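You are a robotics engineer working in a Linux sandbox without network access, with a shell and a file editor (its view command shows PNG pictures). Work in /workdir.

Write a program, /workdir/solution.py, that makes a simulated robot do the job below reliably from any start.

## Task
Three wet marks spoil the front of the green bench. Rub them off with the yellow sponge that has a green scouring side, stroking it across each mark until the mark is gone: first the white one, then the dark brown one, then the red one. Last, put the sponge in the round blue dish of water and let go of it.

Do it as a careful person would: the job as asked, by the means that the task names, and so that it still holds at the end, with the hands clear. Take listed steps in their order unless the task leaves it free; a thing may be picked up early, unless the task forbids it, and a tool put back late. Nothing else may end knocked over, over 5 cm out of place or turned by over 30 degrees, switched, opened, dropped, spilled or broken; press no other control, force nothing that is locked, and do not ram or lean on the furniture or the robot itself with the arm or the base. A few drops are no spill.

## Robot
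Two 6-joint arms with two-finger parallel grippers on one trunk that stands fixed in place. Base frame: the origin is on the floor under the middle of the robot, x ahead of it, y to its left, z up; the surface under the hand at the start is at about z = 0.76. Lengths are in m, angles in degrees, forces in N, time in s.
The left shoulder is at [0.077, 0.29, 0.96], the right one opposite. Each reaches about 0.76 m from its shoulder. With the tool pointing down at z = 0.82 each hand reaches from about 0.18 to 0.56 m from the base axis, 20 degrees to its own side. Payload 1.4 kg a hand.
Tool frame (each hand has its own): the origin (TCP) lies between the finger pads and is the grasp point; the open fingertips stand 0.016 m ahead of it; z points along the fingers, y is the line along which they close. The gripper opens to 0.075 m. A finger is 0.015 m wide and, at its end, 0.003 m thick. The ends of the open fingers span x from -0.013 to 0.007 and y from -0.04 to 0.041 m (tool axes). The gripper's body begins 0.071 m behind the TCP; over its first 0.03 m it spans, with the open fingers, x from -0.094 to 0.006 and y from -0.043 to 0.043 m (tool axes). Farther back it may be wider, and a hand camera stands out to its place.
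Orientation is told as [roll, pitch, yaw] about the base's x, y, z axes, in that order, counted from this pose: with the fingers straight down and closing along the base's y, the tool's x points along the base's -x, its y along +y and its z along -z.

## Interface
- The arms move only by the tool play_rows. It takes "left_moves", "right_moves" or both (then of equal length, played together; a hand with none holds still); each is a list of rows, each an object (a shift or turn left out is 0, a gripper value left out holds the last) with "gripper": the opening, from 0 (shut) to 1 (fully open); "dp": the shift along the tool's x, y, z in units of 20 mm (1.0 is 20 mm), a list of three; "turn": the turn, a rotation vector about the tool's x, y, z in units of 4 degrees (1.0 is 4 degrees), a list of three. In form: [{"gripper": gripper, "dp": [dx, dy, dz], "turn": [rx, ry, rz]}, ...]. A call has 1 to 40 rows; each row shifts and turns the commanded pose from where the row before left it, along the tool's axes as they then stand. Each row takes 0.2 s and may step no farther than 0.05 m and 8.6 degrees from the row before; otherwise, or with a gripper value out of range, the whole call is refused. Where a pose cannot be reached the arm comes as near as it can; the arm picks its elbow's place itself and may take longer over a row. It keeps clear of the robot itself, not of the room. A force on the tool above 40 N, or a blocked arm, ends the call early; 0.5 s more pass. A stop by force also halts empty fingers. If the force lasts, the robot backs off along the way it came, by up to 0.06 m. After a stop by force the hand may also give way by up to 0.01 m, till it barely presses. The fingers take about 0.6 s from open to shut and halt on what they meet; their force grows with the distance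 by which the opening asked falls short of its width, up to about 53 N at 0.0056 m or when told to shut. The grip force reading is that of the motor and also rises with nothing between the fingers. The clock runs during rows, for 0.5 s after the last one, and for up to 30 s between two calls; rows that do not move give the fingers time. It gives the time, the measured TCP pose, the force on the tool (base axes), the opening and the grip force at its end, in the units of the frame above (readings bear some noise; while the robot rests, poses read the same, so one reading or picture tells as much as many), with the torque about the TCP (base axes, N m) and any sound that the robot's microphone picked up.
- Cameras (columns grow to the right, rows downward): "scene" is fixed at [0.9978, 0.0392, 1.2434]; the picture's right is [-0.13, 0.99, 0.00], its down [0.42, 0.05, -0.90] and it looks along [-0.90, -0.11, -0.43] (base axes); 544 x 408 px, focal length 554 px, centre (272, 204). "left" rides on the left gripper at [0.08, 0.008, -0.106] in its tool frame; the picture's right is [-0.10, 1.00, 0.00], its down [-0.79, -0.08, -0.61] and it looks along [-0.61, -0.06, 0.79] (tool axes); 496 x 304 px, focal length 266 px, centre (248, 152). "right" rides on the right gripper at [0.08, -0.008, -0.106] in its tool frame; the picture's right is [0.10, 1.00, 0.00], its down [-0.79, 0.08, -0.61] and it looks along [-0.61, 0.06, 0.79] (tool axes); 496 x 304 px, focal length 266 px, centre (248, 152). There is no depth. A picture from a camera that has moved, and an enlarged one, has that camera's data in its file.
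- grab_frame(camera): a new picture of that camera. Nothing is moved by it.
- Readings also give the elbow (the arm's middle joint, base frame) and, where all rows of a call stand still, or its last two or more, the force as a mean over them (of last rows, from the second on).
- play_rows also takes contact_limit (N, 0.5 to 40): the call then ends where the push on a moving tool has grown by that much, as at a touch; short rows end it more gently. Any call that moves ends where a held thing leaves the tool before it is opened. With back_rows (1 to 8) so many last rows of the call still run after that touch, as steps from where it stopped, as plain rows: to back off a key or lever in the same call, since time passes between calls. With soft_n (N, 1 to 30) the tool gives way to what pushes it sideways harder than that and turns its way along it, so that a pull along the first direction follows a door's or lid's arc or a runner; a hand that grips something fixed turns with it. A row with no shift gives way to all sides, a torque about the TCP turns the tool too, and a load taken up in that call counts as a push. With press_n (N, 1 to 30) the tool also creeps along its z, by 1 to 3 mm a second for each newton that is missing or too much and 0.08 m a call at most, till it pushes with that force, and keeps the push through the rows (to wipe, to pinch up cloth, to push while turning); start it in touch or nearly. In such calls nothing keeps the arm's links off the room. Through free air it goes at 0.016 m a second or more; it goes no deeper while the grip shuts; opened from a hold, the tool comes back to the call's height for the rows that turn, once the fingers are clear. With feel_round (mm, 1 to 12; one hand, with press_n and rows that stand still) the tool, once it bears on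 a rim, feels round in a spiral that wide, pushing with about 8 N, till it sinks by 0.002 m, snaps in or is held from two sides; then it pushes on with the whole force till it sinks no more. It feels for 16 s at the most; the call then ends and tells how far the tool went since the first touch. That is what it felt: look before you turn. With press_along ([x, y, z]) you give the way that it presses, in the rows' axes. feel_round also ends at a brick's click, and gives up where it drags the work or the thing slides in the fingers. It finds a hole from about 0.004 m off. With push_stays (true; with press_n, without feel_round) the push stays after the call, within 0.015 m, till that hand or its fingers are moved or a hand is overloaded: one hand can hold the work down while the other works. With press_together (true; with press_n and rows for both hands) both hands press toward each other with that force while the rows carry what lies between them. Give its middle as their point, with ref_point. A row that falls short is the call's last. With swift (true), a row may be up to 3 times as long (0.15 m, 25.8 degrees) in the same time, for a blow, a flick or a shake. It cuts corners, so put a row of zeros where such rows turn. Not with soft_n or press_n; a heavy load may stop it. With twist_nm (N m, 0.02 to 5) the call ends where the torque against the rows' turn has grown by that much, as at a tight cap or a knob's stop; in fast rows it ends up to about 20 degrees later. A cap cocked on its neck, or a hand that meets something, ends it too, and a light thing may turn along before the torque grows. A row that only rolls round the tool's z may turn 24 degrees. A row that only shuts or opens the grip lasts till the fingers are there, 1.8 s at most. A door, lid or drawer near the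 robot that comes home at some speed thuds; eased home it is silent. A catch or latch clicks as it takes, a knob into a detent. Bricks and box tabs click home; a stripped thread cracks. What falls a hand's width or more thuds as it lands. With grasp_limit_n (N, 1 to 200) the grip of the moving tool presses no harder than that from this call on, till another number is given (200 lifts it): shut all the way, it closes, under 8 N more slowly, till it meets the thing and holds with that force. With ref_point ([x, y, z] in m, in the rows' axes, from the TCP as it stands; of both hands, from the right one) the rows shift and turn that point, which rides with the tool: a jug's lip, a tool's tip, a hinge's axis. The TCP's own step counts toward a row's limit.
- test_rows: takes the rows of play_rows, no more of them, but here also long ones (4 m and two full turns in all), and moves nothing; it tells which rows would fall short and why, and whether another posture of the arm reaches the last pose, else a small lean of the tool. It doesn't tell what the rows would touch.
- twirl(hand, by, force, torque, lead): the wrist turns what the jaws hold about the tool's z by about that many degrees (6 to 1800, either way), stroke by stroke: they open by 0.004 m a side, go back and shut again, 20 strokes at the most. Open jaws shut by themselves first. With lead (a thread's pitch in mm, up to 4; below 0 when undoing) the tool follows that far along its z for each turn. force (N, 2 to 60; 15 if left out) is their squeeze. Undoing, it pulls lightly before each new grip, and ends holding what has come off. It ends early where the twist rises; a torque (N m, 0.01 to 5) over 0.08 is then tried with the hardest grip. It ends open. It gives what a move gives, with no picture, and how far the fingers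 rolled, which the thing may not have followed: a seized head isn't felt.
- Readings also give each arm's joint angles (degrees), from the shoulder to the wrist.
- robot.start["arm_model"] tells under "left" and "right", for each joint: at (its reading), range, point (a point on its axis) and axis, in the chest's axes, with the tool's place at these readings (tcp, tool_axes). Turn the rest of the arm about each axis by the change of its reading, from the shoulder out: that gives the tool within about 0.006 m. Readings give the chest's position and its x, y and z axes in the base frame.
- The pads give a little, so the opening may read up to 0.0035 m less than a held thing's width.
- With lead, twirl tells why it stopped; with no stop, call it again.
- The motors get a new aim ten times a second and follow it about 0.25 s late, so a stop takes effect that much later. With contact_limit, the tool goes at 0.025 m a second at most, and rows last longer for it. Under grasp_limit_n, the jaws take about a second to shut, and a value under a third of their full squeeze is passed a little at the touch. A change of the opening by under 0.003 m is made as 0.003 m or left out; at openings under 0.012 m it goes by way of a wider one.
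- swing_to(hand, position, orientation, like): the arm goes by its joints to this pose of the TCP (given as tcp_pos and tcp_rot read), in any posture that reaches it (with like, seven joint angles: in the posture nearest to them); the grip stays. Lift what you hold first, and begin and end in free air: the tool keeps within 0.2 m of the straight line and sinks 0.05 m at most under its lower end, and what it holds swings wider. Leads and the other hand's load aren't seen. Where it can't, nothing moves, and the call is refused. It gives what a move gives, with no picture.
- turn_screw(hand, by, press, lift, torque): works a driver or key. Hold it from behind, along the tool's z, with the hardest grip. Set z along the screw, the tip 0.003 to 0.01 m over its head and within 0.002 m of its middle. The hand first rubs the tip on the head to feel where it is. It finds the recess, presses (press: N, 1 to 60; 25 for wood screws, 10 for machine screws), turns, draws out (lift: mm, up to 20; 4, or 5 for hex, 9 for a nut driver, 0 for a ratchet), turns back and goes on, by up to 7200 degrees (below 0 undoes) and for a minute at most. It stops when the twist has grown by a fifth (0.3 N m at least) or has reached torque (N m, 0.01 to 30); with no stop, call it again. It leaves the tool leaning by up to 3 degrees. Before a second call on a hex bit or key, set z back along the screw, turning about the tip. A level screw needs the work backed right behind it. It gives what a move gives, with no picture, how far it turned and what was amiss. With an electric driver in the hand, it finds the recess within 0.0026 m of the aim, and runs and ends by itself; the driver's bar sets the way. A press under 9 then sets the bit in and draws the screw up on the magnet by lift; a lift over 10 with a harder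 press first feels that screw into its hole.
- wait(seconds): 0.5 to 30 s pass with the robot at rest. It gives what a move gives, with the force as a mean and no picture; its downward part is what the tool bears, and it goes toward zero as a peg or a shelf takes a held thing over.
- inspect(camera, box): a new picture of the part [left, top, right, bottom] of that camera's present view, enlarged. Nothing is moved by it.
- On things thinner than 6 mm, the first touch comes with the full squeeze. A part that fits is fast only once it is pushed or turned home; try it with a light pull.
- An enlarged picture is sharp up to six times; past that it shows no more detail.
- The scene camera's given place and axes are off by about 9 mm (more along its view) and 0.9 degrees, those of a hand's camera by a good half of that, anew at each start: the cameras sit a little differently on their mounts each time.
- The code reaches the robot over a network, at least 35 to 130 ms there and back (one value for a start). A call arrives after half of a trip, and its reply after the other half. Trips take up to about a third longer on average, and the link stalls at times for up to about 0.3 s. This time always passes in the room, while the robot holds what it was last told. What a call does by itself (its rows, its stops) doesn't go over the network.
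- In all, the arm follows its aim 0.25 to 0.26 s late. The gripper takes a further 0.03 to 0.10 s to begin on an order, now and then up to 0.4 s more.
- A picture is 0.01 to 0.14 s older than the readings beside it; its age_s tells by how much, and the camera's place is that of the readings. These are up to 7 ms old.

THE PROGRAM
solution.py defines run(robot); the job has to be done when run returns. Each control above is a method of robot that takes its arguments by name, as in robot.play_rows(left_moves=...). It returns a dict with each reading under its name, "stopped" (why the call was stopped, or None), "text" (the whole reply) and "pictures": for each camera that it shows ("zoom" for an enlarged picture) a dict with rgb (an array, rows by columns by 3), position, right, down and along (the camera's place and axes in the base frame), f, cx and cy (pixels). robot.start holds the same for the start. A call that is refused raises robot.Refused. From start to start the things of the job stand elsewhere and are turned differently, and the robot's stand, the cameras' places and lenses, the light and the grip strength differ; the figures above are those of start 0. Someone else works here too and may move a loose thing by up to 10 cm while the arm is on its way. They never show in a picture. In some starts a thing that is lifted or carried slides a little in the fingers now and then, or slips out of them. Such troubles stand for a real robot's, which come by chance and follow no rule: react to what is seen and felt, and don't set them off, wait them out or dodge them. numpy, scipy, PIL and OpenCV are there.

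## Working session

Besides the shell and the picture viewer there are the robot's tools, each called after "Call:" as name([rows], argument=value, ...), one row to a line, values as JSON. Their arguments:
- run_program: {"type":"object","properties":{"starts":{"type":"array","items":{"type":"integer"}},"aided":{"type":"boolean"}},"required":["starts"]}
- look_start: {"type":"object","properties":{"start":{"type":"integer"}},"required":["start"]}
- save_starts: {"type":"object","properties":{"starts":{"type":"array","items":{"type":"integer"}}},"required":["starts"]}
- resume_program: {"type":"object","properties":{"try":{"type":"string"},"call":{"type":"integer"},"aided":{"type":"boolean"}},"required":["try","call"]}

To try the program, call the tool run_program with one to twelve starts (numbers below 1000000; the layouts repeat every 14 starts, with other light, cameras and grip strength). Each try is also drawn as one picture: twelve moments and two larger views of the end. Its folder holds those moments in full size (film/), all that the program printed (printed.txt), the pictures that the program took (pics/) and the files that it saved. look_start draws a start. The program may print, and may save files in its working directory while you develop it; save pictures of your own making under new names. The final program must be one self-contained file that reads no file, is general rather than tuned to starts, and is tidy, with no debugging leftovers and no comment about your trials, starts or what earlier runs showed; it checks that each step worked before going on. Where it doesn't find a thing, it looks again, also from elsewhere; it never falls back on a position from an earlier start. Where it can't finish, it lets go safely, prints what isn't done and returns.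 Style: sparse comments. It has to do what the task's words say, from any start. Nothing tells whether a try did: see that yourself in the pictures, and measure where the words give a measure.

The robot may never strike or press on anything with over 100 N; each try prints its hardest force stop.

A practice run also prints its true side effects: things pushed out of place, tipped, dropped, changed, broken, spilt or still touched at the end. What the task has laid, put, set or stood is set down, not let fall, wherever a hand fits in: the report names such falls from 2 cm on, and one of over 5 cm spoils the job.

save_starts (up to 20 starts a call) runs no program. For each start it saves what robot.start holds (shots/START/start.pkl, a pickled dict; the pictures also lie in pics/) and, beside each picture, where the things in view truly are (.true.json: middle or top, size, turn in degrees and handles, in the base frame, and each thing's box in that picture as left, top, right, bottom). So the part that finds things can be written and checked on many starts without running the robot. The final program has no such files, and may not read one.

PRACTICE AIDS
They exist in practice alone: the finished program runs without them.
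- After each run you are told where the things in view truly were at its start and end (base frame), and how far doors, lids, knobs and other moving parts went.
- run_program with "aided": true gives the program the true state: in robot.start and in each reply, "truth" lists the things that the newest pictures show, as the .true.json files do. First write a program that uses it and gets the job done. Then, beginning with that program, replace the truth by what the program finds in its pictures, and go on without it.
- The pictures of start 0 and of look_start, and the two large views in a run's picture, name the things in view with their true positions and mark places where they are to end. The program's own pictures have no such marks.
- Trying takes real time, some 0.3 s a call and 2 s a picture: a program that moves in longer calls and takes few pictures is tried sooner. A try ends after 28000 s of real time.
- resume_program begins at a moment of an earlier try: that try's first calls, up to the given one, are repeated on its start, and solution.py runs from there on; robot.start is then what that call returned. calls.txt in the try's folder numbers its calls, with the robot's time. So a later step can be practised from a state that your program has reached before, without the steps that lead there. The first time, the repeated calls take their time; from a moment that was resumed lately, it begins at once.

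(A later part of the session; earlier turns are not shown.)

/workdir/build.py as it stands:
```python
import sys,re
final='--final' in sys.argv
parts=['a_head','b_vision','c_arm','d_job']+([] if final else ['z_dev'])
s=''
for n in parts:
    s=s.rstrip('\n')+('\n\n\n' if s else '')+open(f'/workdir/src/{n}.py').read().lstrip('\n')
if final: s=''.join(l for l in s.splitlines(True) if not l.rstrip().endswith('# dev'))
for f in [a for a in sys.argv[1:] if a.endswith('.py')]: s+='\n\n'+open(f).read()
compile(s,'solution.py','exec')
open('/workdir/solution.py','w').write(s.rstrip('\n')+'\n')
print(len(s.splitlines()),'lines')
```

```bash
cd /workdir && sed -n 300,600p src/d_job.py
```

```text
        arm.held_at = arm.pose[:3]

    def slid(self, arm):
        """Whether the sponge no longer sits in the fingers as it was taken."""
        same = overlap(arm.sponge_in_view(), arm.held_view)
        dev("overlap", round(same, 2), arm.squeeze, arm.width)  # dev
        return same < 0.5 or arm.squeeze < 5

    def carry(self, arm, goal):
        """Take the sponge to a pose, low over the bench but clear of the dish."""
        way = np.linspace(arm.command, goal, 8)
        near = any(apart(p, self.places["dish"]) < 0.17 or self.room(p) < 0.02 for p in way)
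        arrived = arm.travel(goal, arm.floor + (0.085 if near else 0.045))
        self.check_hold(arm)
        if not arrived:
            raise Trouble("the way is blocked")

    def touch_down(self, arm, level):
        """Lower the sponge till the hand stops following; gives the hand's lag in free air."""
        arm.move(shifted(arm.command, up=level + 0.02 - arm.pose[2]), step=0.006)
        lag = 0.006
        while True:
            before = arm.pose[2]
            if before < level - 0.04 or not arm.move(shifted(arm.command, up=-0.008), step=0.005):
                raise Trouble("the sponge did not come to rest where it should")
            self.check_hold(arm)
            behind, above = arm.pose[2] - arm.command[2], arm.pose[2] - level
            dev("lowering", arm.pose[2], behind, lag, level, DEV["reply"][arm.side + "_force"])  # dev
            if before - arm.pose[2] > 0.0068:
                lag = np.clip(behind, 0.005, 0.02)
            elif behind > lag + 0.007 + np.clip(above - 0.008, 0, 0.01):
                break
        dev_truth("touch", arm)  # dev
        if above > 0.028:
            raise Trouble("something is under the sponge")
        return lag

    def set_down(self, arm, level):
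        for _ in range(3):
            self.touch_down(arm, level)
            # The joints' slack is taken up before opening, or a finger would swerve into the sponge
            rest = arm.pose[2]
            while arm.pose[2] < rest + 0.003 and arm.command[2] < rest + 0.03:
                if not arm.move(shifted(arm.command, up=0.005), step=0.005):
                    break
            self.check_hold(arm)
            dev_truth("release", arm)  # dev
            arm.grip(1)
            self.places["sponge"], self.holder = at_height(arm.pose[:3] - arm.bias, BENCH_Z), None
            low, views = arm.command, []
            for up in (0.03, 0.055):
                arm.move(shifted(low, up=up), step=0.006)
                views.append(arm.picture())
            if not still_between_fingers(*views):
                break
            arm.move(shifted(low, up=-0.01), step=0.006)
            arm.grip(SQUEEZE)
            self.holder = arm
            arm.move(shifted(low, up=0.02), step=0.006)
        else:
            raise Trouble("the sponge clings to a finger")
        arm.move(shifted(low, up=0.1), step=0.015)

    def free_spot(self, giver, taker, errands):
        """A pose that leaves the sponge on clear bench, where the taker can get it."""
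        known = np.array([p[:2] for p in self.places.values()], np.float32)
        marks = [self.places[name] for name in self.todo[:-1]]
        low, high = known.min(0) - 0.03, known.max(0) + 0.03
        spots = [np.array([x, y, BENCH_Z]) for x in np.arange(low[0], high[0], 0.02)
                 for y in np.arange(low[1], high[1], 0.02)
                 if cv2.pointPolygonTest(cv2.convexHull(known), (x, y), True) > -0.025]
        spots = [p for p in spots if apart(p, self.places["dish"]) > 0.175]
        spots.sort(key=lambda p: max(apart(p, giver.base), apart(p, taker.base)))
        best = (-np.inf, None)
        for spot, swing in product(spots, (0, 20, -20, 40, -40)):
            heading = (giver.outward(spot) + taker.outward(spot)) / 2 + swing
            pose = stance(spot, GRIP_Z, heading, giver.tilt)
            lane = [shifted(pose, ahead) for ahead in (0.02, -0.02, -0.07)]
            ease = min([apart(p, mark) - 0.055 for p in lane for mark in marks] + [0.02 + self.room(pose)])
            if ease > best[0]:
                ease = min(ease, giver.spare(shifted(pose, up=0.05)))
            if ease > best[0]:
                ease = min(ease, self.best_grasp(taker, spot, heading, errands)[0])
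            if ease > best[0]:
                best = ease, pose
            if ease > 0.035:
                break
        if best[0] < 0:
            raise Trouble("no free spot for changing the grip")
        return best[1]

    def lay_down(self, taker, errands):
        giver = self.holder
        self.other(giver).park()
        pose = giver.holding(self.free_spot(giver, taker, errands))
        pose[:3] += giver.bias
        dev("lay down", pose)  # dev
        self.carry(giver, shifted(pose, up=0.04))
        giver.settle(shifted(pose, up=0.04), 0.006, tries=2)
        self.set_down(giver, giver.floor)

    # Steering the sponge by the other hand's camera

    def watches(self, arm, place):
        """One view of a place after the other, from wherever the hand can get to."""
        eyes = [at_height(place, BENCH_Z) + [-back, arm.sign * aside, up] for back, aside, up in WATCH_FROM]
        eyes = [eye for eye in eyes if arm.spare(arm.viewpoint(place, eye), 0.03) > 0.02
                and arm.reaches(arm.viewpoint(place, eye), -0.03)] or eyes
        for eye in np.roll(eyes, -(self.setbacks // 3), axis=0):
            yield Watch(arm, place, eye)

    def miss(self, arm, pic, target):
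        """The level shift that would bring the held sponge over a place of this picture."""
        self.check_hold(arm)
        level = BENCH_Z + SPONGE[2] / 2 + max(0, arm.pose[2] - arm.floor - 0.003)
        seen = find_held_sponge(pic, self.lie, arm.pose[5], at_height(target, level))
        if seen is None:
            raise Trouble("the sponge is not to be seen in the hand")
        dev("miss", turn(yaw=-arm.pose[5]) @ (target - seen))  # dev
        return np.r_[(target - seen)[:2], 0, 0, 0, 0]

    def line_up(self, arm, watch, target, hover):
        """Bring the hovering sponge over a watched place; gives the shift that is still missing."""
        for attempt in range(4):
            miss = self.miss(arm, watch.zoom(), target)
            if np.linalg.norm(miss) < 0.006 or attempt == 3:
                return miss
            goal = np.r_[(arm.pose + miss)[:2], hover[2:]]
            arm.settle(arm.within_reach(goal), 0.004, tries=2)

    # Wiping

    def watch_mark(self, arm, colour):
        """A view of a mark, centred on it as that camera sees it."""
        place = arm.saw.get(colour, self.places[colour])
        for watch in self.watches(arm, place):
            for _ in range(3):
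                seen = [p for name, p, _ in find_marks(watch.whole) if name == colour and apart(p, place) < 0.12]
                if not seen or (self.rubbed[colour] and colour in arm.saw):
                    break
                found = min(seen, key=lambda p: apart(p, place))
                if apart(found, watch.place) < 0.035:
                    watch.place = arm.saw[colour] = found
                    return watch
                watch.aim(found)
            if self.rubbed[colour]:
                return watch
        raise Trouble(f"the {colour} mark is not to be seen")

    def wipe(self, arm, colour):
        """Rub what shows of a mark, then its whole place till that makes no more change."""
        pose = arm.holding(self.best_stance(arm, colour, arm.tilt)[1])
        aside = shifted(pose, -0.055, arm.sign * 0.07, 0.08)
        self.carry(arm, aside)
        watch = self.watch_mark(self.other(arm), colour)
        others = [self.places[name] - self.places[colour] + watch.place for name in self.todo[1:-1]]
        stain = Stain(watch.patch(), watch.place, others, not self.rubbed[colour])
        spot, blind_rounds = watch.place, 0
        while True:
            blind = spot is None
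            blind_rounds += blind
            spot = watch.place if blind else spot
            path = self.path(arm, pose, colour, spot - watch.place, ALL_OVER if blind else TO_AND_FRO)
            self.rub(arm, watch, pose, colour, path)
            self.carry(arm, aside)
            spot, changed = stain.remains(watch.patch(), spot)
            if spot is None and blind and (not changed or blind_rounds > 2):
                return
            if self.rubbed[colour] >= 12:
                if stain.blot:
                    raise Trouble(f"the {colour} mark has not come off")
                return
            if self.follow_dish() and self.room(pose) < -0.02:
                raise Trouble("the dish is in the way")

    def path(self, arm, pose, colour, spot, pattern):
        """A pattern about a spot, as shifts from the mark, kept off the dish and the marks to come."""
        def clear(shift):
            for name in self.todo[1:]:
                offset = np.abs(turn(yaw=-pose[5]) @ (self.places[name] - self.places[colour] - shift))
                gap = np.linalg.norm(np.maximum(offset - np.array(SPONGE) / 2, 0)[:2])
                if gap < (DISH_RIM if name == "dish" else 0.038):
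                    return False
            return np.linalg.norm(shift) < 0.095

        def farthest(start, end):
            return next(filter(clear, np.linspace(end, start, 12)), start)

        def reachable(shift):
            return (arm.within_reach(pose + np.r_[shift, 0, 0, 0]) - pose)[:3]

        spot = farthest(np.zeros(3), reachable(spot))
        points = [farthest(spot, spot + turn(yaw=pose[5]) @ [*end, 0]) for end in pattern]
        return [reachable(p) for p in (points if apart(points[0], spot) > 0.008 else points[1:])]

    def rub(self, arm, watch, pose, colour, path):
        """Set the sponge on a path and stroke along it. The pose for the mark is corrected in place."""
        landing = np.r_[path[0], 0, 0, 0]
        hover = shifted(pose, up=0.035) + landing
        self.carry(arm, hover)
        self.line_up(arm, watch, watch.place + path[0], hover)
        self.rubbed[colour] += 1
        lag = self.touch_down(arm, arm.floor)
        arm.floor = arm.pose[2]
        miss = self.miss(arm, watch.zoom(), watch.place + path[0])
        if np.linalg.norm(miss) > 0.06:
            raise Trouble("the sponge is not on the mark")
        pose[:3] = (arm.pose + miss - landing)[:3]
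        arm.bias = at_height(pose[:3] - self.places[colour], 0)
        # The arm is stiffer near its shoulder, so less depth gives the same push
        pressed = shifted(pose, up=-lag - PRESS * np.clip(apart(pose, arm.base) / 0.5, 0.6, 1.1))
        arm.move(np.r_[arm.command[:2], pressed[2], arm.command[3:]], step=0.004, rest=4)
        for start, end in zip(path, path[1:]):
            if apart(start, end) > 0.005 and not self.stroke(arm, pressed + np.r_[end, 0, 0, 0], end - start):
                pressed[2] += 0.003
        arm.move(np.r_[arm.pose[:2], arm.floor + 0.04, pose[3:]], step=0.012)
        self.check_hold(arm)

    def stroke(self, arm, goal, way):
        """One stroke, leading by as much as friction has held the hand back that way before."""
        kind = round((bearing(way) - goal[5]) / 90) % 4
        lead = arm.leads[kind]
        ran = arm.move(arm.within_reach(shifted(goal, *lead[:3]) + np.r_[0, 0, 0, lead[3:]]), step=0.01)
        self.check_hold(arm)
        dev("stroke", kind, turn(yaw=-goal[5]) @ (arm.pose - goal)[:3], arm.pose[3:] - goal[3:], lead, arm.squeeze, DEV["reply"][arm.side + "_force"], ran)  # dev
        if ran:
            behind = np.r_[turn(yaw=-goal[5]) @ (arm.command - arm.pose)[:3], (arm.command - arm.pose)[3:]]
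            span = np.array([0.012, 0.012, 0, 2, 2, 0])
            lead[:] = (0.3 * lead + 0.7 * behind).clip(LEADS[kind] - span, LEADS[kind] + span)
        return ran

    # Putting the sponge away

    def watch_dish(self, arm):
        for watch in self.watches(arm, self.places["dish"] + [0, 0, 0.04]):
            for _ in range(3):
                found = find_dish(watch.whole)
                if found is None:
                    break
                if apart(found, watch.place) < 0.04:
                    watch.place = at_height(found, BENCH_Z)
                    return watch, found
                watch.aim(found)
        self.survey(("dish",))
        raise Trouble("the dish was not where it was last seen")

    def stow(self, arm):
        self.other(arm).park()
        hover = shifted(arm.holding(self.best_stance(arm, "dish", arm.tilt)[1]), up=0.08)
        self.carry(arm, shifted(hover, up=0.005))
        if self.follow_dish():
            raise Trouble("the dish has moved")
        watch, dish = self.watch_dish(self.other(arm))
        arm.settle(hover, 0.004, tries=2)
        closer = find_dish(watch.zoom())
        dish = dish if closer is None else closer
        miss = self.line_up(arm, watch, dish, hover)
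        dev_truth("hover", arm)  # dev
        self.places["dish"] = at_height((arm.pose + miss)[:3] - arm.bias, BENCH_Z)
        if np.linalg.norm(miss) > 0.015 or self.follow_dish():
            raise Trouble("the sponge is not over the dish")
        self.set_down(arm, arm.floor + 0.007)

    def stowed(self):
        """Whether the sponge lies in the dish, out of the hands."""
        if self.holder or apart(self.places["sponge"], self.places["dish"]) > 0.15:
            return False
        nearer = min(self.arms, key=lambda arm: apart(arm.pose, self.places["dish"]))
        nearer.park()
        watch, dish = self.watch_dish(self.other(nearer))
        return lies_in_dish(watch.zoom(), dish)


def run(robot):
    dev_start(robot)  # dev
    job = Job(robot)
    try:  # dev
        job.do()  # dev
        job.leave()  # dev
    finally:  # dev
        dev_end(job)  # dev
    return print("not done:", job.todo) if job.todo else None  # dev
    job.do()
    job.leave()
    if job.todo:
        print("not done:", ", ".join(job.todo))
```

```bash
cd /workdir && python build.py && ls runs | tail -20 && df -h . | tail -1
```

```text
1366 lines
015_start5
016_start0
017_start0
018_start0
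019_start0
020_start2
020_start20
020_start21
020_start23
020_start25
020_start26
021_start26
022_start26
023_start26
024_start26
024_start31
024_start32
024_start36
024_start38
024_start41
/dev/vda        252G  3.6G   78G   5% /
```

Call:
run_program(starts=[32,31,41,119,153,105], aided=true)

```text
start 32: the program ran to its end; ended at 485 s after 409 calls; force stops 0; side effects: none; picture: runs/028_start32/film.png
truly, at the start (base frame, m): sponge middle [0.566, 0.155, 0.776]; blue water dish middle [0.496, -0.307, 0.787], turned 79.0 degrees
truly, at the end (base frame, m): sponge middle [0.496, -0.304, 0.78]; blue water dish middle [0.502, -0.307, 0.787], turned 79.0 degrees
done: white
done: brown
done: red
done: dish

start 31: the program ran to its end; ended at 329 s after 267 calls; force stops 0; side effects: none; picture: runs/028_start31/film.png
truly, at the start (base frame, m): sponge middle [0.445, 0.256, 0.776]; blue water dish middle [0.395, -0.204, 0.787], turned 124.0 degrees
truly, at the end (base frame, m): sponge middle [0.407, -0.201, 0.78]; blue water dish middle [0.397, -0.207, 0.787], turned 124.0 degrees
done: white
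done: brown
done: red
done: dish

start 41: the program ran to its end; ended at 365 s after 303 calls; force stops 0; side effects: none; picture: runs/028_start41/film.png
truly, at the start (base frame, m): sponge middle [0.462, 0.195, 0.776]; blue water dish middle [0.373, -0.158, 0.787], turned -7.0 degrees
truly, at the end (base frame, m): sponge middle [0.372, -0.16, 0.78]; blue water dish middle [0.373, -0.158, 0.787], turned -7.0 degrees
done: white
done: brown
done: red
done: dish

start 119: the program ran to its end; ended at 523 s after 439 calls; force stops 0; side effects: none; picture: runs/028_start119/film.png
truly, at the start (base frame, m): sponge middle [0.504, 0.185, 0.776]; blue water dish middle [0.391, -0.133, 0.787], turned -170.0 degrees
truly, at the end (base frame, m): sponge middle [0.39, -0.133, 0.78]; blue water dish middle [0.393, -0.135, 0.787], turned -170.0 degrees
done: white
done: brown
done: red
done: dish

start 153: the program ran to its end; ended at 354 s after 296 calls; force stops 0; side effects: none; picture: runs/028_start153/film.png
truly, at the start (base frame, m): sponge middle [0.462, 0.195, 0.776]; blue water dish middle [0.373, -0.158, 0.787], turned -7.0 degrees
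truly, at the end (base frame, m): sponge middle [0.378, -0.167, 0.78]; blue water dish middle [0.373, -0.158, 0.787], turned -7.0 degrees
done: white
done: brown
done: red
done: dish

start 105: the program ran to its end; ended at 370 s after 338 calls; force stops 0; side effects: none; picture: runs/028_start105/film.png
truly, at the start (base frame, m): sponge middle [0.504, 0.185, 0.776]; blue water dish middle [0.391, -0.133, 0.787], turned -170.0 degrees
truly, at the end (base frame, m): sponge middle [0.388, -0.139, 0.78]; blue water dish middle [0.392, -0.134, 0.787], turned -170.0 degrees
done: white
done: brown
done: red
done: dish
```

```bash
cd /workdir && cat dev/pat.py && python dev/pat.py /tmp/pat028.png runs/028_start32 runs/028_start31 runs/028_start41 runs/028_start119 runs/028_start153 runs/028_start105; for s in 32 31 41 119 153 105; do echo == $s; grep -E "STOP|TROUBLE|DISH MOVED|EXTRA|END|lost|dish shifted|in dish|left behind" runs/028_start$s/log.txt | cut -c1-200; done
```

```text
import sys,pickle,cv2,numpy as np
sys.path.insert(0,'/workdir'); import solution as S
rows=[]
for d in sys.argv[2:]:
    L=pickle.load(open(f'runs/{d}/log.pkl','rb'))['patches']; ims=[]
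    for n,c,pic,lo,hi in L:
        p=S.Patch(pic,(lo[0],hi[0],lo[1],hi[1]),.001); im=p.redraw(pic['rgb'])[:199,:199,::-1].copy()
        cv2.putText(im,f'{d[9:]}: {n}',(2,12),0,.4,(0,255,255),1); ims.append(cv2.resize(im,(160,160),interpolation=cv2.INTER_AREA))
    rows+= [ims[k:k+12] for k in range(0,len(ims),12)]
W=max(len(r) for r in rows)
cv2.imwrite(sys.argv[1],np.vstack([np.hstack(r+[r[0]*0]*(W-len(r))) for r in rows]))
== 32
[28 27.0] STOP left stopped in row 2 (left hand): the held thing left the tool; the commanded pose is now the measured one [] [  0.5633   0.1555   0.7819  -4.1797 -37.5748 -25.7601] [  0.5673   0.1562
[206 251.7] left behind 0.33312857
[233 278.6] STOP right stopped in row 2 (right hand): the held thing left the tool; the commanded pose is now the measured one [] [  0.4863  -0.0992   0.7824  -1.5256 -40.0217 -15.6993] [  0.4885  -0.
[390 465.7] DISH MOVED [0.497, -0.307, 0.787] [0.502, -0.307, 0.787]
[400 473.8] left behind -0.0062862574
[408 481.1] in dish 0.37172423705265173 None
[409 485.0] END [] 0 1396
== 31
[260 312.9] left behind 0.040700123
[266 325.3] in dish 0.39134492412982613 None
[267 329.3] END [] 0 928
== 41
[28 27.8] STOP left stopped in row 1 (left hand): the held thing left the tool; the commanded pose is now the measured one [] [  0.4643   0.1999   0.7764   1.8509 -26.619   15.3769] [  0.4657   0.1991
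[219 268.0] STOP left stopped in row 5 (left hand): the held thing left the tool; the commanded pose is now the measured one [] [  0.4233   0.0364   0.7634   1.56   -27.5    -35.8808] [  0.412    0.04
[296 350.1] left behind 0.23299366
[302 361.8] in dish 0.3462969854856717 None
[303 365.1] END [] 0 998
== 119
[54 56.3] left behind 0.21581566
[432 512.3] left behind -0.010403185
[438 519.6] in dish 0.386599205930923 None
[439 523.2] END [] 0 1514
== 153
[29 27.9] STOP left stopped in row 3 (left hand): the held thing left the tool; the commanded pose is now the measured one [] [  0.4602   0.1988   0.7744   1.8532 -27.6642  14.1704] [  0.4619   0.1971
[289 339.0] left behind 0.30415687
[295 350.7] in dish 0.3563905973544528 None
[296 354.1] END [] 0 1037
== 105
[331 359.2] left behind 0.06103902
[337 366.3] in dish 0.39220653041396303 None
[338 369.6] END [] 0 1080Traceback (most recent call last):
  File "/workdir/dev/pat.py", line 5, in <module>
    L=pickle.load(open(f'runs/{d}/log.pkl','rb'))['patches']; ims=[]
                  ~~~~^^^^^^^^^^^^^^^^^^^^^^^^^^
FileNotFoundError: [Errno 2] No such file or directory: 'runs/runs/028_start32/log.pkl'
```

```bash
cd /workdir && python dev/pat.py /tmp/pat028.png 028_start32 028_start31 028_start41 028_start119 028_start153 028_start105
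```

```text
(no output)
```

View /tmp/pat028.png

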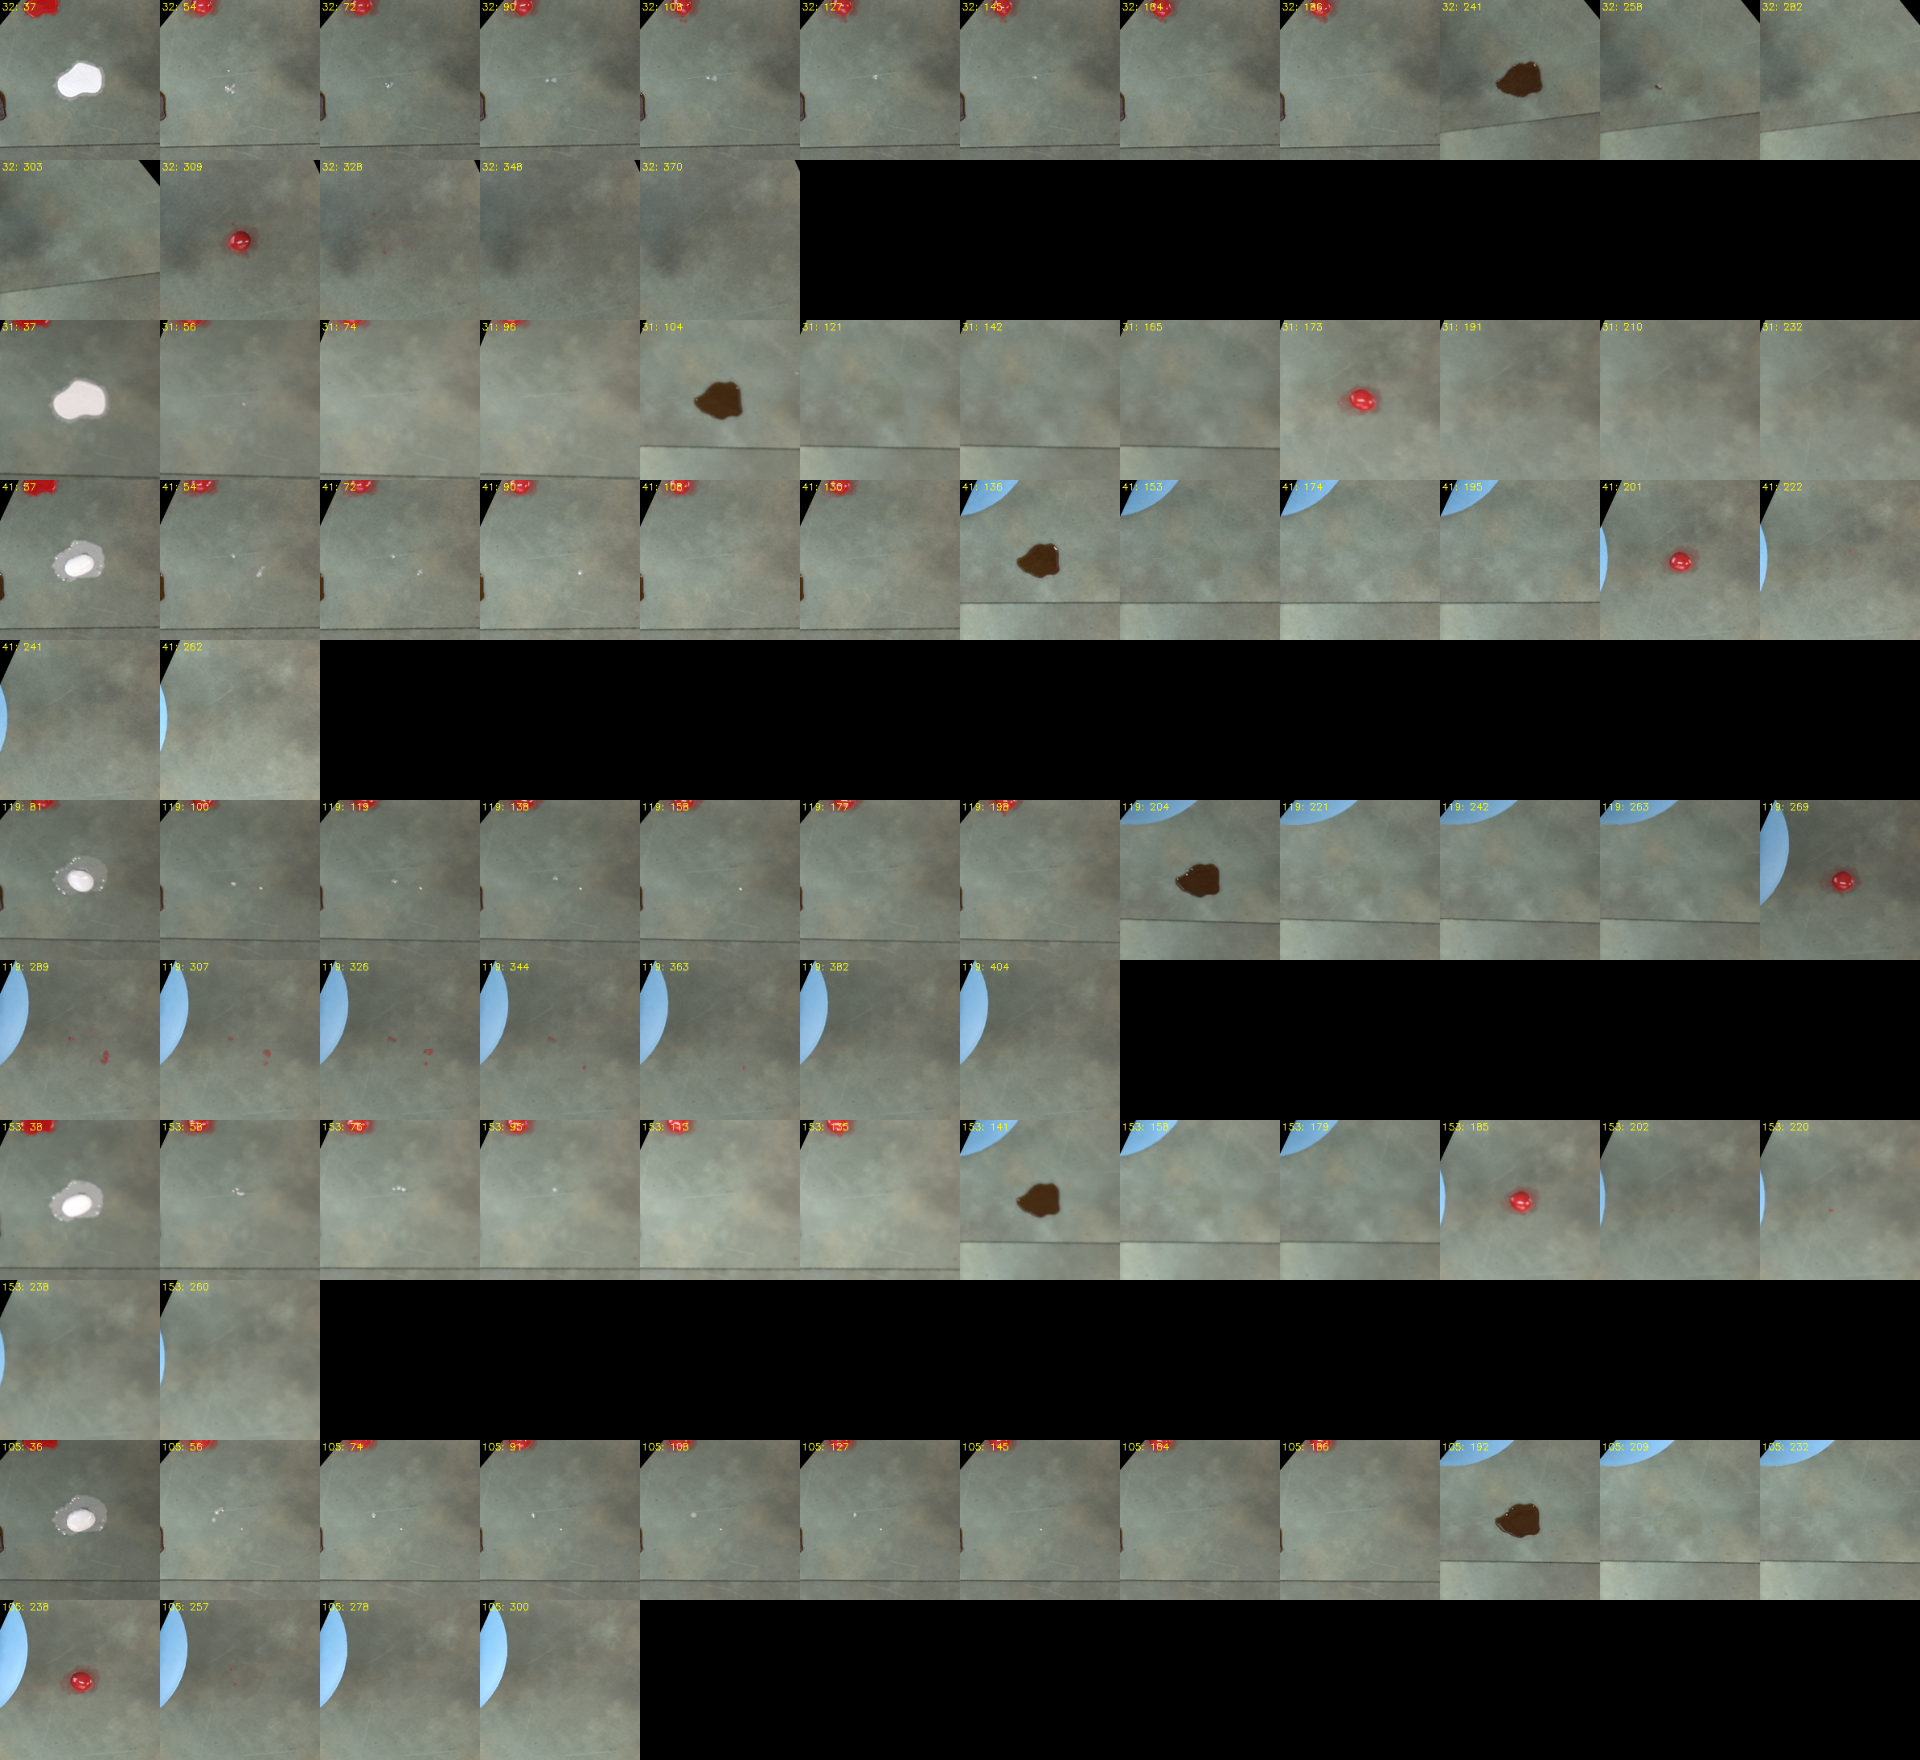

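Call:
run_program(starts=[196,197,198,201,202,204,205,206,207,208,213,214], aided=true)

```text
start 196: the program ran to its end; ended at 286 s after 258 calls; force stops 0; side effects: none; picture: runs/029_start196/film.png
truly, at the start (base frame, m): sponge middle [0.444, 0.137, 0.776]; blue water dish middle [0.368, -0.168, 0.787], turned 0.0 degrees
truly, at the end (base frame, m): sponge middle [0.371, -0.17, 0.78]; blue water dish middle [0.368, -0.169, 0.787], turned 0.0 degrees
done: white
done: brown
done: red
done: dish

start 197: the program ran to its end; ended at 310 s after 281 calls; force stops 0; side effects: none; picture: runs/029_start197/film.png
truly, at the start (base frame, m): sponge middle [0.448, 0.219, 0.776]; blue water dish middle [0.351, -0.161, 0.787], turned 25.0 degrees; steel strip middle [0.636, 0.296, 0.761], turned 57.0 degrees
truly, at the end (base frame, m): sponge middle [0.351, -0.159, 0.78]; blue water dish middle [0.351, -0.161, 0.787], turned 25.0 degrees
done: white
done: brown
done: red
done: dish

start 198: the program ran to its end; ended at 400 s after 343 calls; force stops 0; side effects: none; picture: runs/029_start198/film.png
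truly, at the start (base frame, m): sponge middle [0.342, 0.136, 0.776]; blue water dish middle [0.585, -0.218, 0.787], turned 24.0 degrees; steel strip middle [0.418, 0.341, 0.761], turned 102.0 degrees; steel strip middle [0.396, 0.374, 0.761], turned 94.0 degrees; steel strip middle [0.431, 0.36, 0.761], turned 109.0 degrees; steel strip middle [0.38, 0.398, 0.761], turned 81.0 degrees; steel strip middle [0.451, 0.386, 0.761], turned 115.0 degrees; steel strip middle [0.523, 0.391, 0.761], turned 37.0 degrees; steel strip middle [0.434, 0.471, 0.761], turned 56.0 degrees
truly, at the end (base frame, m): sponge middle [0.586, -0.215, 0.78]; blue water dish middle [0.585, -0.218, 0.787], turned 24.0 degrees; steel strip middle [0.396, 0.374, 0.761], turned 94.0 degrees; steel strip middle [0.418, 0.341, 0.761], turned 102.0 degrees
done: white
done: brown
done: red
done: dish

start 201: the program ran to its end; ended at 261 s after 249 calls; force stops 0; side effects: none; picture: runs/029_start201/film.png
truly, at the start (base frame, m): sponge middle [0.511, 0.193, 0.776]; blue water dish middle [0.465, -0.211, 0.787], turned 89.0 degrees
truly, at the end (base frame, m): sponge middle [0.476, 0.18, 0.776]; blue water dish middle [0.465, -0.211, 0.787], turned 89.0 degrees
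setback: the sponge is not to be seen in the hand
setback: the sponge is not to be seen in the hand
setback: the sponge is not to be seen in the hand
setback: the sponge is not to be seen in the hand
setback: the sponge is not to be seen in the hand
setback: the sponge is not to be seen in the hand
setback: the sponge is not to be seen in the hand
setback: the sponge is not to be seen in the hand
setback: the sponge is not to be seen in the hand
setback: the sponge is not to be seen in the hand
setback: the sponge is not to be seen in the hand
setback: the sponge is not to be seen in the hand
setback: the sponge is not to be seen in the hand
setback: the sponge is not to be seen in the hand
setback: the sponge is not to be seen in the hand
setback: the sponge is not to be seen in the hand
setback: the sponge is not to be seen in the hand
setback: the sponge is not to be seen in the hand
setback: the sponge is not to be seen in the hand
setback: the sponge is not to be seen in the hand
not done: ['white', 'brown', 'red', 'dish']

start 202: the program ran to its end; ended at 338 s after 299 calls; force stops 0; side effects: none; picture: runs/029_start202/film.png
truly, at the start (base frame, m): sponge middle [0.486, 0.213, 0.776]; blue water dish middle [0.457, -0.235, 0.787], turned 154.0 degrees
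truly, at the end (base frame, m): sponge middle [0.465, -0.231, 0.78]; blue water dish middle [0.459, -0.235, 0.787], turned 154.0 degrees
done: white
done: brown
done: red
done: dish

start 204: the program ran to its end; ended at 452 s after 386 calls; force stops 0; side effects: none; picture: runs/029_start204/film.png
truly, at the start (base frame, m): sponge middle [0.56, 0.167, 0.776]; blue water dish middle [0.501, -0.302, 0.787], turned 63.0 degrees
truly, at the end (base frame, m): sponge middle [0.502, -0.288, 0.78]; blue water dish middle [0.508, -0.302, 0.787], turned 62.0 degrees
setback: the sponge is not to be seen in the hand
setback: the sponge is not to be seen in the hand
setback: the sponge is not to be seen in the hand
done: white
done: brown
done: red
done: dish

start 205: the program ran to its end; ended at 382 s after 353 calls; force stops 0; side effects: none; picture: runs/029_start205/film.png
truly, at the start (base frame, m): sponge middle [0.503, 0.236, 0.776]; blue water dish middle [0.423, -0.198, 0.787], turned -51.0 degrees
truly, at the end (base frame, m): sponge middle [0.425, -0.195, 0.78]; blue water dish middle [0.424, -0.199, 0.787], turned -51.0 degrees
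done: white
done: brown
done: red
done: dish

start 206: the program ran to its end; ended at 429 s after 379 calls; force stops 0; side effects: none; picture: runs/029_start206/film.png
truly, at the start (base frame, m): sponge middle [0.54, 0.147, 0.776]; blue water dish middle [0.472, -0.302, 0.787], turned -172.0 degrees
truly, at the end (base frame, m): sponge middle [0.481, -0.294, 0.78]; blue water dish middle [0.48, -0.302, 0.787], turned -172.0 degrees
done: white
done: brown
done: red
done: dish

start 207: the program ran to its end; ended at 391 s after 355 calls; force stops 0; side effects: none; picture: runs/029_start207/film.png
truly, at the start (base frame, m): sponge middle [0.491, 0.206, 0.776]; blue water dish middle [0.467, -0.265, 0.787], turned -16.0 degrees
truly, at the end (base frame, m): sponge middle [0.468, -0.261, 0.78]; blue water dish middle [0.47, -0.265, 0.787], turned -16.0 degrees
done: white
done: brown
done: red
done: dish

start 208: the program ran to its end; ended at 412 s after 371 calls; force stops 0; side effects: none; picture: runs/029_start208/film.png
truly, at the start (base frame, m): sponge middle [0.538, 0.239, 0.776]; blue water dish middle [0.516, -0.199, 0.787], turned 127.0 degrees
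truly, at the end (base frame, m): sponge middle [0.516, -0.191, 0.78]; blue water dish middle [0.518, -0.199, 0.787], turned 127.0 degrees
done: white
done: brown
done: red
setback: the dish was not where it was last seen
done: dish

start 213: the program ran to its end; ended at 330 s after 288 calls; force stops 0; side effects: none; picture: runs/029_start213/film.png
truly, at the start (base frame, m): sponge middle [0.445, 0.256, 0.776]; blue water dish middle [0.395, -0.204, 0.787], turned 124.0 degrees
truly, at the end (base frame, m): sponge middle [0.403, -0.2, 0.78]; blue water dish middle [0.396, -0.205, 0.787], turned 124.0 degrees
done: white
done: brown
done: red
done: dish

start 214: the program ran to its end; ended at 434 s after 388 calls; force stops 0; side effects: none; picture: runs/029_start214/film.png
truly, at the start (base frame, m): sponge middle [0.566, 0.155, 0.776]; blue water dish middle [0.496, -0.307, 0.787], turned 79.0 degrees
truly, at the end (base frame, m): sponge middle [0.499, -0.306, 0.78]; blue water dish middle [0.502, -0.307, 0.787], turned 79.0 degrees
done: white
done: brown
done: red
done: dish
```

```bash
cd /workdir; cat dev/pics.py dev/load.py; grep -vE "servo|refit" runs/029_start201/log.txt | head -40 | cut -c1-220; echo; grep -E "held fit|TROUBLE" runs/029_start204/log.txt | cut -c1-200
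```

```text
import sys,pickle,cv2,numpy as np
out,d,cols,scale=sys.argv[1],sys.argv[2],int(sys.argv[3]),float(sys.argv[4])
L=pickle.load(open(f'runs/{d}/log.pkl','rb'))['pics']; ims=[]
sel=sys.argv[5:]
def want(n,t):
    for s in sel:
        if '-' in s:
            a,b=map(int,s.split('-'))
            if a<=n<=b: return True
        elif s.isdigit():
            if n==int(s): return True
        elif s in t: return True
for n,t,pic,pose,tr in L:
    if want(n,t):
        im=cv2.resize(pic['rgb'][...,::-1],None,fx=scale,fy=scale,interpolation=cv2.INTER_AREA).copy()
        cv2.putText(im,f'{n} {t}',(3,14),0,.45,(0,255,255),1); ims.append(im)
H=max(i.shape[0] for i in ims);W=max(i.shape[1] for i in ims)
ims=[cv2.copyMakeBorder(i,0,H-i.shape[0],0,W-i.shape[1],0) for i in ims]
while len(ims)%cols: ims.append(ims[0]*0)
cv2.imwrite(out,np.vstack([np.hstack(ims[k:k+cols]) for k in range(0,len(ims),cols)]))
import sys,pickle,numpy as np
sys.path.insert(0,'/workdir'); import solution as S
S.dev=lambda *a:None
def pics(d):
    L=pickle.load(open(f'/workdir/runs/{d}/log.pkl','rb'))['pics']; B={'left':S.Balance(),'right':S.Balance()}
    return [(n,t,B[t.split()[0]](p),pose,tr) for n,t,p,pose,tr in L]
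[9 8.4] survey {'white': array([0.5342, 0.1041, 0.76  ]), 'brown': array([ 0.5687, -0.0137,  0.76  ]), 'red': array([0.44  , 0.0522, 0.76  ]), 'sponge': array([0.4962, 0.1939, 0.76  ]), 'dish': array([ 0.4613, -0.2069,  
[14 14.0] share [('sponge', 'left', 0.0, 14.55), ('white', 'left', 0.0, 0.7), ('brown', 'left', 0.0, 0.0), ('red', 'left', 0.0, 0.0), ('dish', 'right', 0.0, 1.4)]
[14 14.0] pick left flat [0.5009 0.1988 0.7755] 109.49511115840318 0.05 [  0.5009   0.1988   0.7825   0.     -40.     -70.5049]
[28 27.8] STOP left stopped in row 1 (left hand): the held thing left the tool; the commanded pose is now the measured one [] [  0.5101   0.1959   0.7788  -5.8004 -36.7253 -68.3195] [  0.5115   0.1966   0.786   -5.9    -
[30 29.0] gripped left [  0.5115   0.1966   0.7859  -5.9    -37.5    -68.1   ] err [ 0.      0.     -0.0001] 0.029 11.1 sponge [0.514, 0.192, 0.778] zs [0.766 0.767 0.767 0.767] rel [ 0.0052  0.0006 -0.0079] dish-sponge 
[32 30.4] share [('white', 'left', 0.0, 0.7), ('brown', 'left', 0.0, 0.0), ('red', 'left', 0.0, 0.0), ('dish', 'right', 0.0, 1.4)]
[33 30.4] overlap 0.83 10.0 0.029
[39 37.7] held fit [0.5516 0.1036 0.8078] [0.5598 0.0877 0.8078] 0.31
[39 37.7] miss [ 0.0137 -0.0114 -0.0478]
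[41 38.8] held fit [0.5608 0.089  0.8089] [0.5598 0.0877 0.8089] 0.17
[41 38.8] TROUBLE the sponge is not to be seen in the hand
[44 42.6] share [('white', 'left', 0.0, 0.7), ('brown', 'left', 0.0, 0.0), ('red', 'left', 0.0, 0.0), ('dish', 'right', 0.0, 1.4)]
[45 42.6] overlap 0.82 10.1 0.029
[51 49.7] held fit [0.5525 0.1053 0.8088] [0.5598 0.0889 0.8088] 0.14
[51 49.7] TROUBLE the sponge is not to be seen in the hand
[54 53.5] share [('white', 'left', 0.0, 0.7), ('brown', 'left', 0.0, 0.0), ('red', 'left', 0.0, 0.0), ('dish', 'right', 0.0, 1.4)]
[55 53.5] overlap 0.82 10.3 0.029
[61 60.3] held fit [0.5535 0.1056 0.8086] [0.5599 0.0882 0.8086] 0.16
[61 60.3] TROUBLE the sponge is not to be seen in the hand
[64 64.1] share [('white', 'left', 0.0, 0.7), ('brown', 'left', 0.0, 0.0), ('red', 'left', 0.0, 0.0), ('dish', 'right', 0.0, 1.4)]
[65 64.1] overlap 0.83 10.6 0.029
[71 70.9] held fit [0.5503 0.1039 0.8093] [0.559  0.0875 0.8093] 0.08
[71 70.9] TROUBLE the sponge is not to be seen in the hand
[73 73.7] share [('white', 'left', 0.0, 0.7), ('brown', 'left', 0.0, 0.0), ('red', 'left', 0.0, 0.0), ('dish', 'right', 0.0, 1.4)]
[74 73.7] overlap 0.83 10.1 0.029
[80 80.6] held fit [0.5526 0.1062 0.8083] [0.5599 0.0879 0.8083] 0.16
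[80 80.6] TROUBLE the sponge is not to be seen in the hand
[83 84.4] share [('white', 'left', 0.0, 0.7), ('brown', 'left', 0.0, 0.0), ('red', 'left', 0.0, 0.0), ('dish', 'right', 0.0, 1.4)]
[84 84.4] overlap 0.83 11.3 0.029
[90 91.2] held fit [0.5517 0.107  0.8086] [0.5599 0.0876 0.8086] 0.15
[90 91.2] TROUBLE the sponge is not to be seen in the hand
[93 95.0] share [('white', 'left', 0.0, 0.7), ('brown', 'left', 0.0, 0.0), ('red', 'left', 0.0, 0.0), ('dish', 'right', 0.0, 1.4)]
[94 95.0] overlap 0.83 10.7 0.029
[100 101.7] held fit [0.5522 0.1051 0.8081] [0.5598 0.0879 0.8081] 0.15
[100 101.7] TROUBLE the sponge is not to be seen in the hand
[103 105.5] share [('white', 'left', 0.0, 0.7), ('brown', 'left', 0.0, 0.0), ('red', 'left', 0.0, 0.0), ('dish', 'right', 0.0, 1.4)]
[104 105.5] overlap 0.84 10.1 0.029
[110 112.3] held fit [0.5534 0.1051 0.809 ] [0.5596 0.0882 0.809 ] 0.14
[110 112.3] TROUBLE the sponge is not to be seen in the hand
[113 116.2] share [('white', 'left', 0.0, 0.7), ('brown', 'left', 0.0, 0.0), ('red', 'left', 0.0, 0.0), ('dish', 'right', 0.0, 1.4)]

[37 38.7] held fit [0.6435 0.0666 0.814 ] [0.6211 0.0542 0.814 ] 0.24
[40 41.1] held fit [0.6196 0.0494 0.8046] [0.6211 0.0542 0.8046] 0.35
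[49 48.6] held fit [0.6288 0.0439 0.7755] [0.6211 0.0542 0.7755] 0.55
[60 65.7] held fit [0.6264 0.0874 0.8128] [0.6261 0.0791 0.8128] 0.17
[60 65.7] TROUBLE the sponge is not to be seen in the hand
[69 76.6] held fit [0.6242 0.0598 0.8145] [0.6209 0.0538 0.8145] 0.64
[71 77.6] held fit [0.6222 0.059  0.8052] [0.6209 0.0538 0.8052] 0.25
[79 84.3] held fit [0.6246 0.0476 0.7755] [0.6209 0.0538 0.7755] 0.67
[90 101.2] held fit [0.6275 0.0906 0.8124] [0.6251 0.0827 0.8124] 0.17
[90 101.2] TROUBLE the sponge is not to be seen in the hand
[99 111.7] held fit [0.6212 0.0546 0.8156] [0.6209 0.0538 0.8156] 0.63
[106 117.4] held fit [0.6269 0.0507 0.7755] [0.6209 0.0538 0.7755] 0.67
[117 134.4] held fit [0.6374 0.0849 0.8146] [0.637  0.0803 0.8146] 0.66
[124 140.2] held fit [0.6433 0.0822 0.7755] [0.637  0.0803 0.7755] 0.48
[136 157.9] held fit [0.6289 0.0605 0.8151] [0.6209 0.0538 0.8151] 0.1
[136 157.9] TROUBLE the sponge is not to be seen in the hand
[146 169.5] held fit [0.6268 0.0577 0.813 ] [0.6209 0.0537 0.813 ] 0.35
[148 170.4] held fit [0.6208 0.0499 0.8074] [0.6209 0.0537 0.8074] 0.65
[155 175.9] held fit [0.6225 0.0458 0.7755] [0.6209 0.0537 0.7755] 0.66
[166 193.1] held fit [0.6239 0.0569 0.813 ] [0.6209 0.0537 0.813 ] 0.53
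[173 198.8] held fit [0.6256 0.0501 0.7755] [0.6209 0.0537 0.7755] 0.66
[246 288.4] held fit [ 0.6924 -0.1259  0.8103] [ 0.6781 -0.1124  0.8103] 0.75
[249 290.6] held fit [ 0.6732 -0.1051  0.8045] [ 0.6781 -0.1124  0.8045] 0.76
[251 291.6] held fit [ 0.6758 -0.1067  0.8089] [ 0.6781 -0.1124  0.8089] 0.75
[253 292.5] held fit [ 0.68   -0.1164  0.8089] [ 0.6781 -0.1124  0.8089] 0.74
[262 300.0] held fit [ 0.6906 -0.1147  0.7755] [ 0.6781 -0.1124  0.7755] 0.81
[273 319.2] held fit [ 0.6827 -0.1192  0.8103] [ 0.6781 -0.1124  0.8103] 0.75
[275 320.3] held fit [ 0.6778 -0.1114  0.8073] [ 0.6781 -0.1124  0.8073] 0.74
[282 325.8] held fit [ 0.6764 -0.105   0.7755] [ 0.6781 -0.1124  0.7755] 0.81
[303 353.3] held fit [ 0.5518 -0.0431  0.8082] [ 0.5442 -0.0358  0.8082] 0.86
[305 354.3] held fit [ 0.5463 -0.0336  0.8085] [ 0.5442 -0.0358  0.8085] 0.87
[312 359.9] held fit [ 0.5397 -0.0257  0.7755] [ 0.5442 -0.0358  0.7755] 0.9
[323 376.6] held fit [ 0.553  -0.0472  0.8071] [ 0.5442 -0.0358  0.8071] 0.87
[325 377.8] held fit [ 0.5422 -0.031   0.8078] [ 0.5442 -0.0358  0.8078] 0.86
[333 384.2] held fit [ 0.5387 -0.0215  0.7755] [ 0.5442 -0.0358  0.7755] 0.88
[356 419.6] held fit [ 0.5289 -0.3958  0.8512] [ 0.5117 -0.3793  0.8512] 0.78
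[358 420.9] held fit [ 0.512  -0.3735  0.856 ] [ 0.5117 -0.3793  0.856 ] 0.8
```

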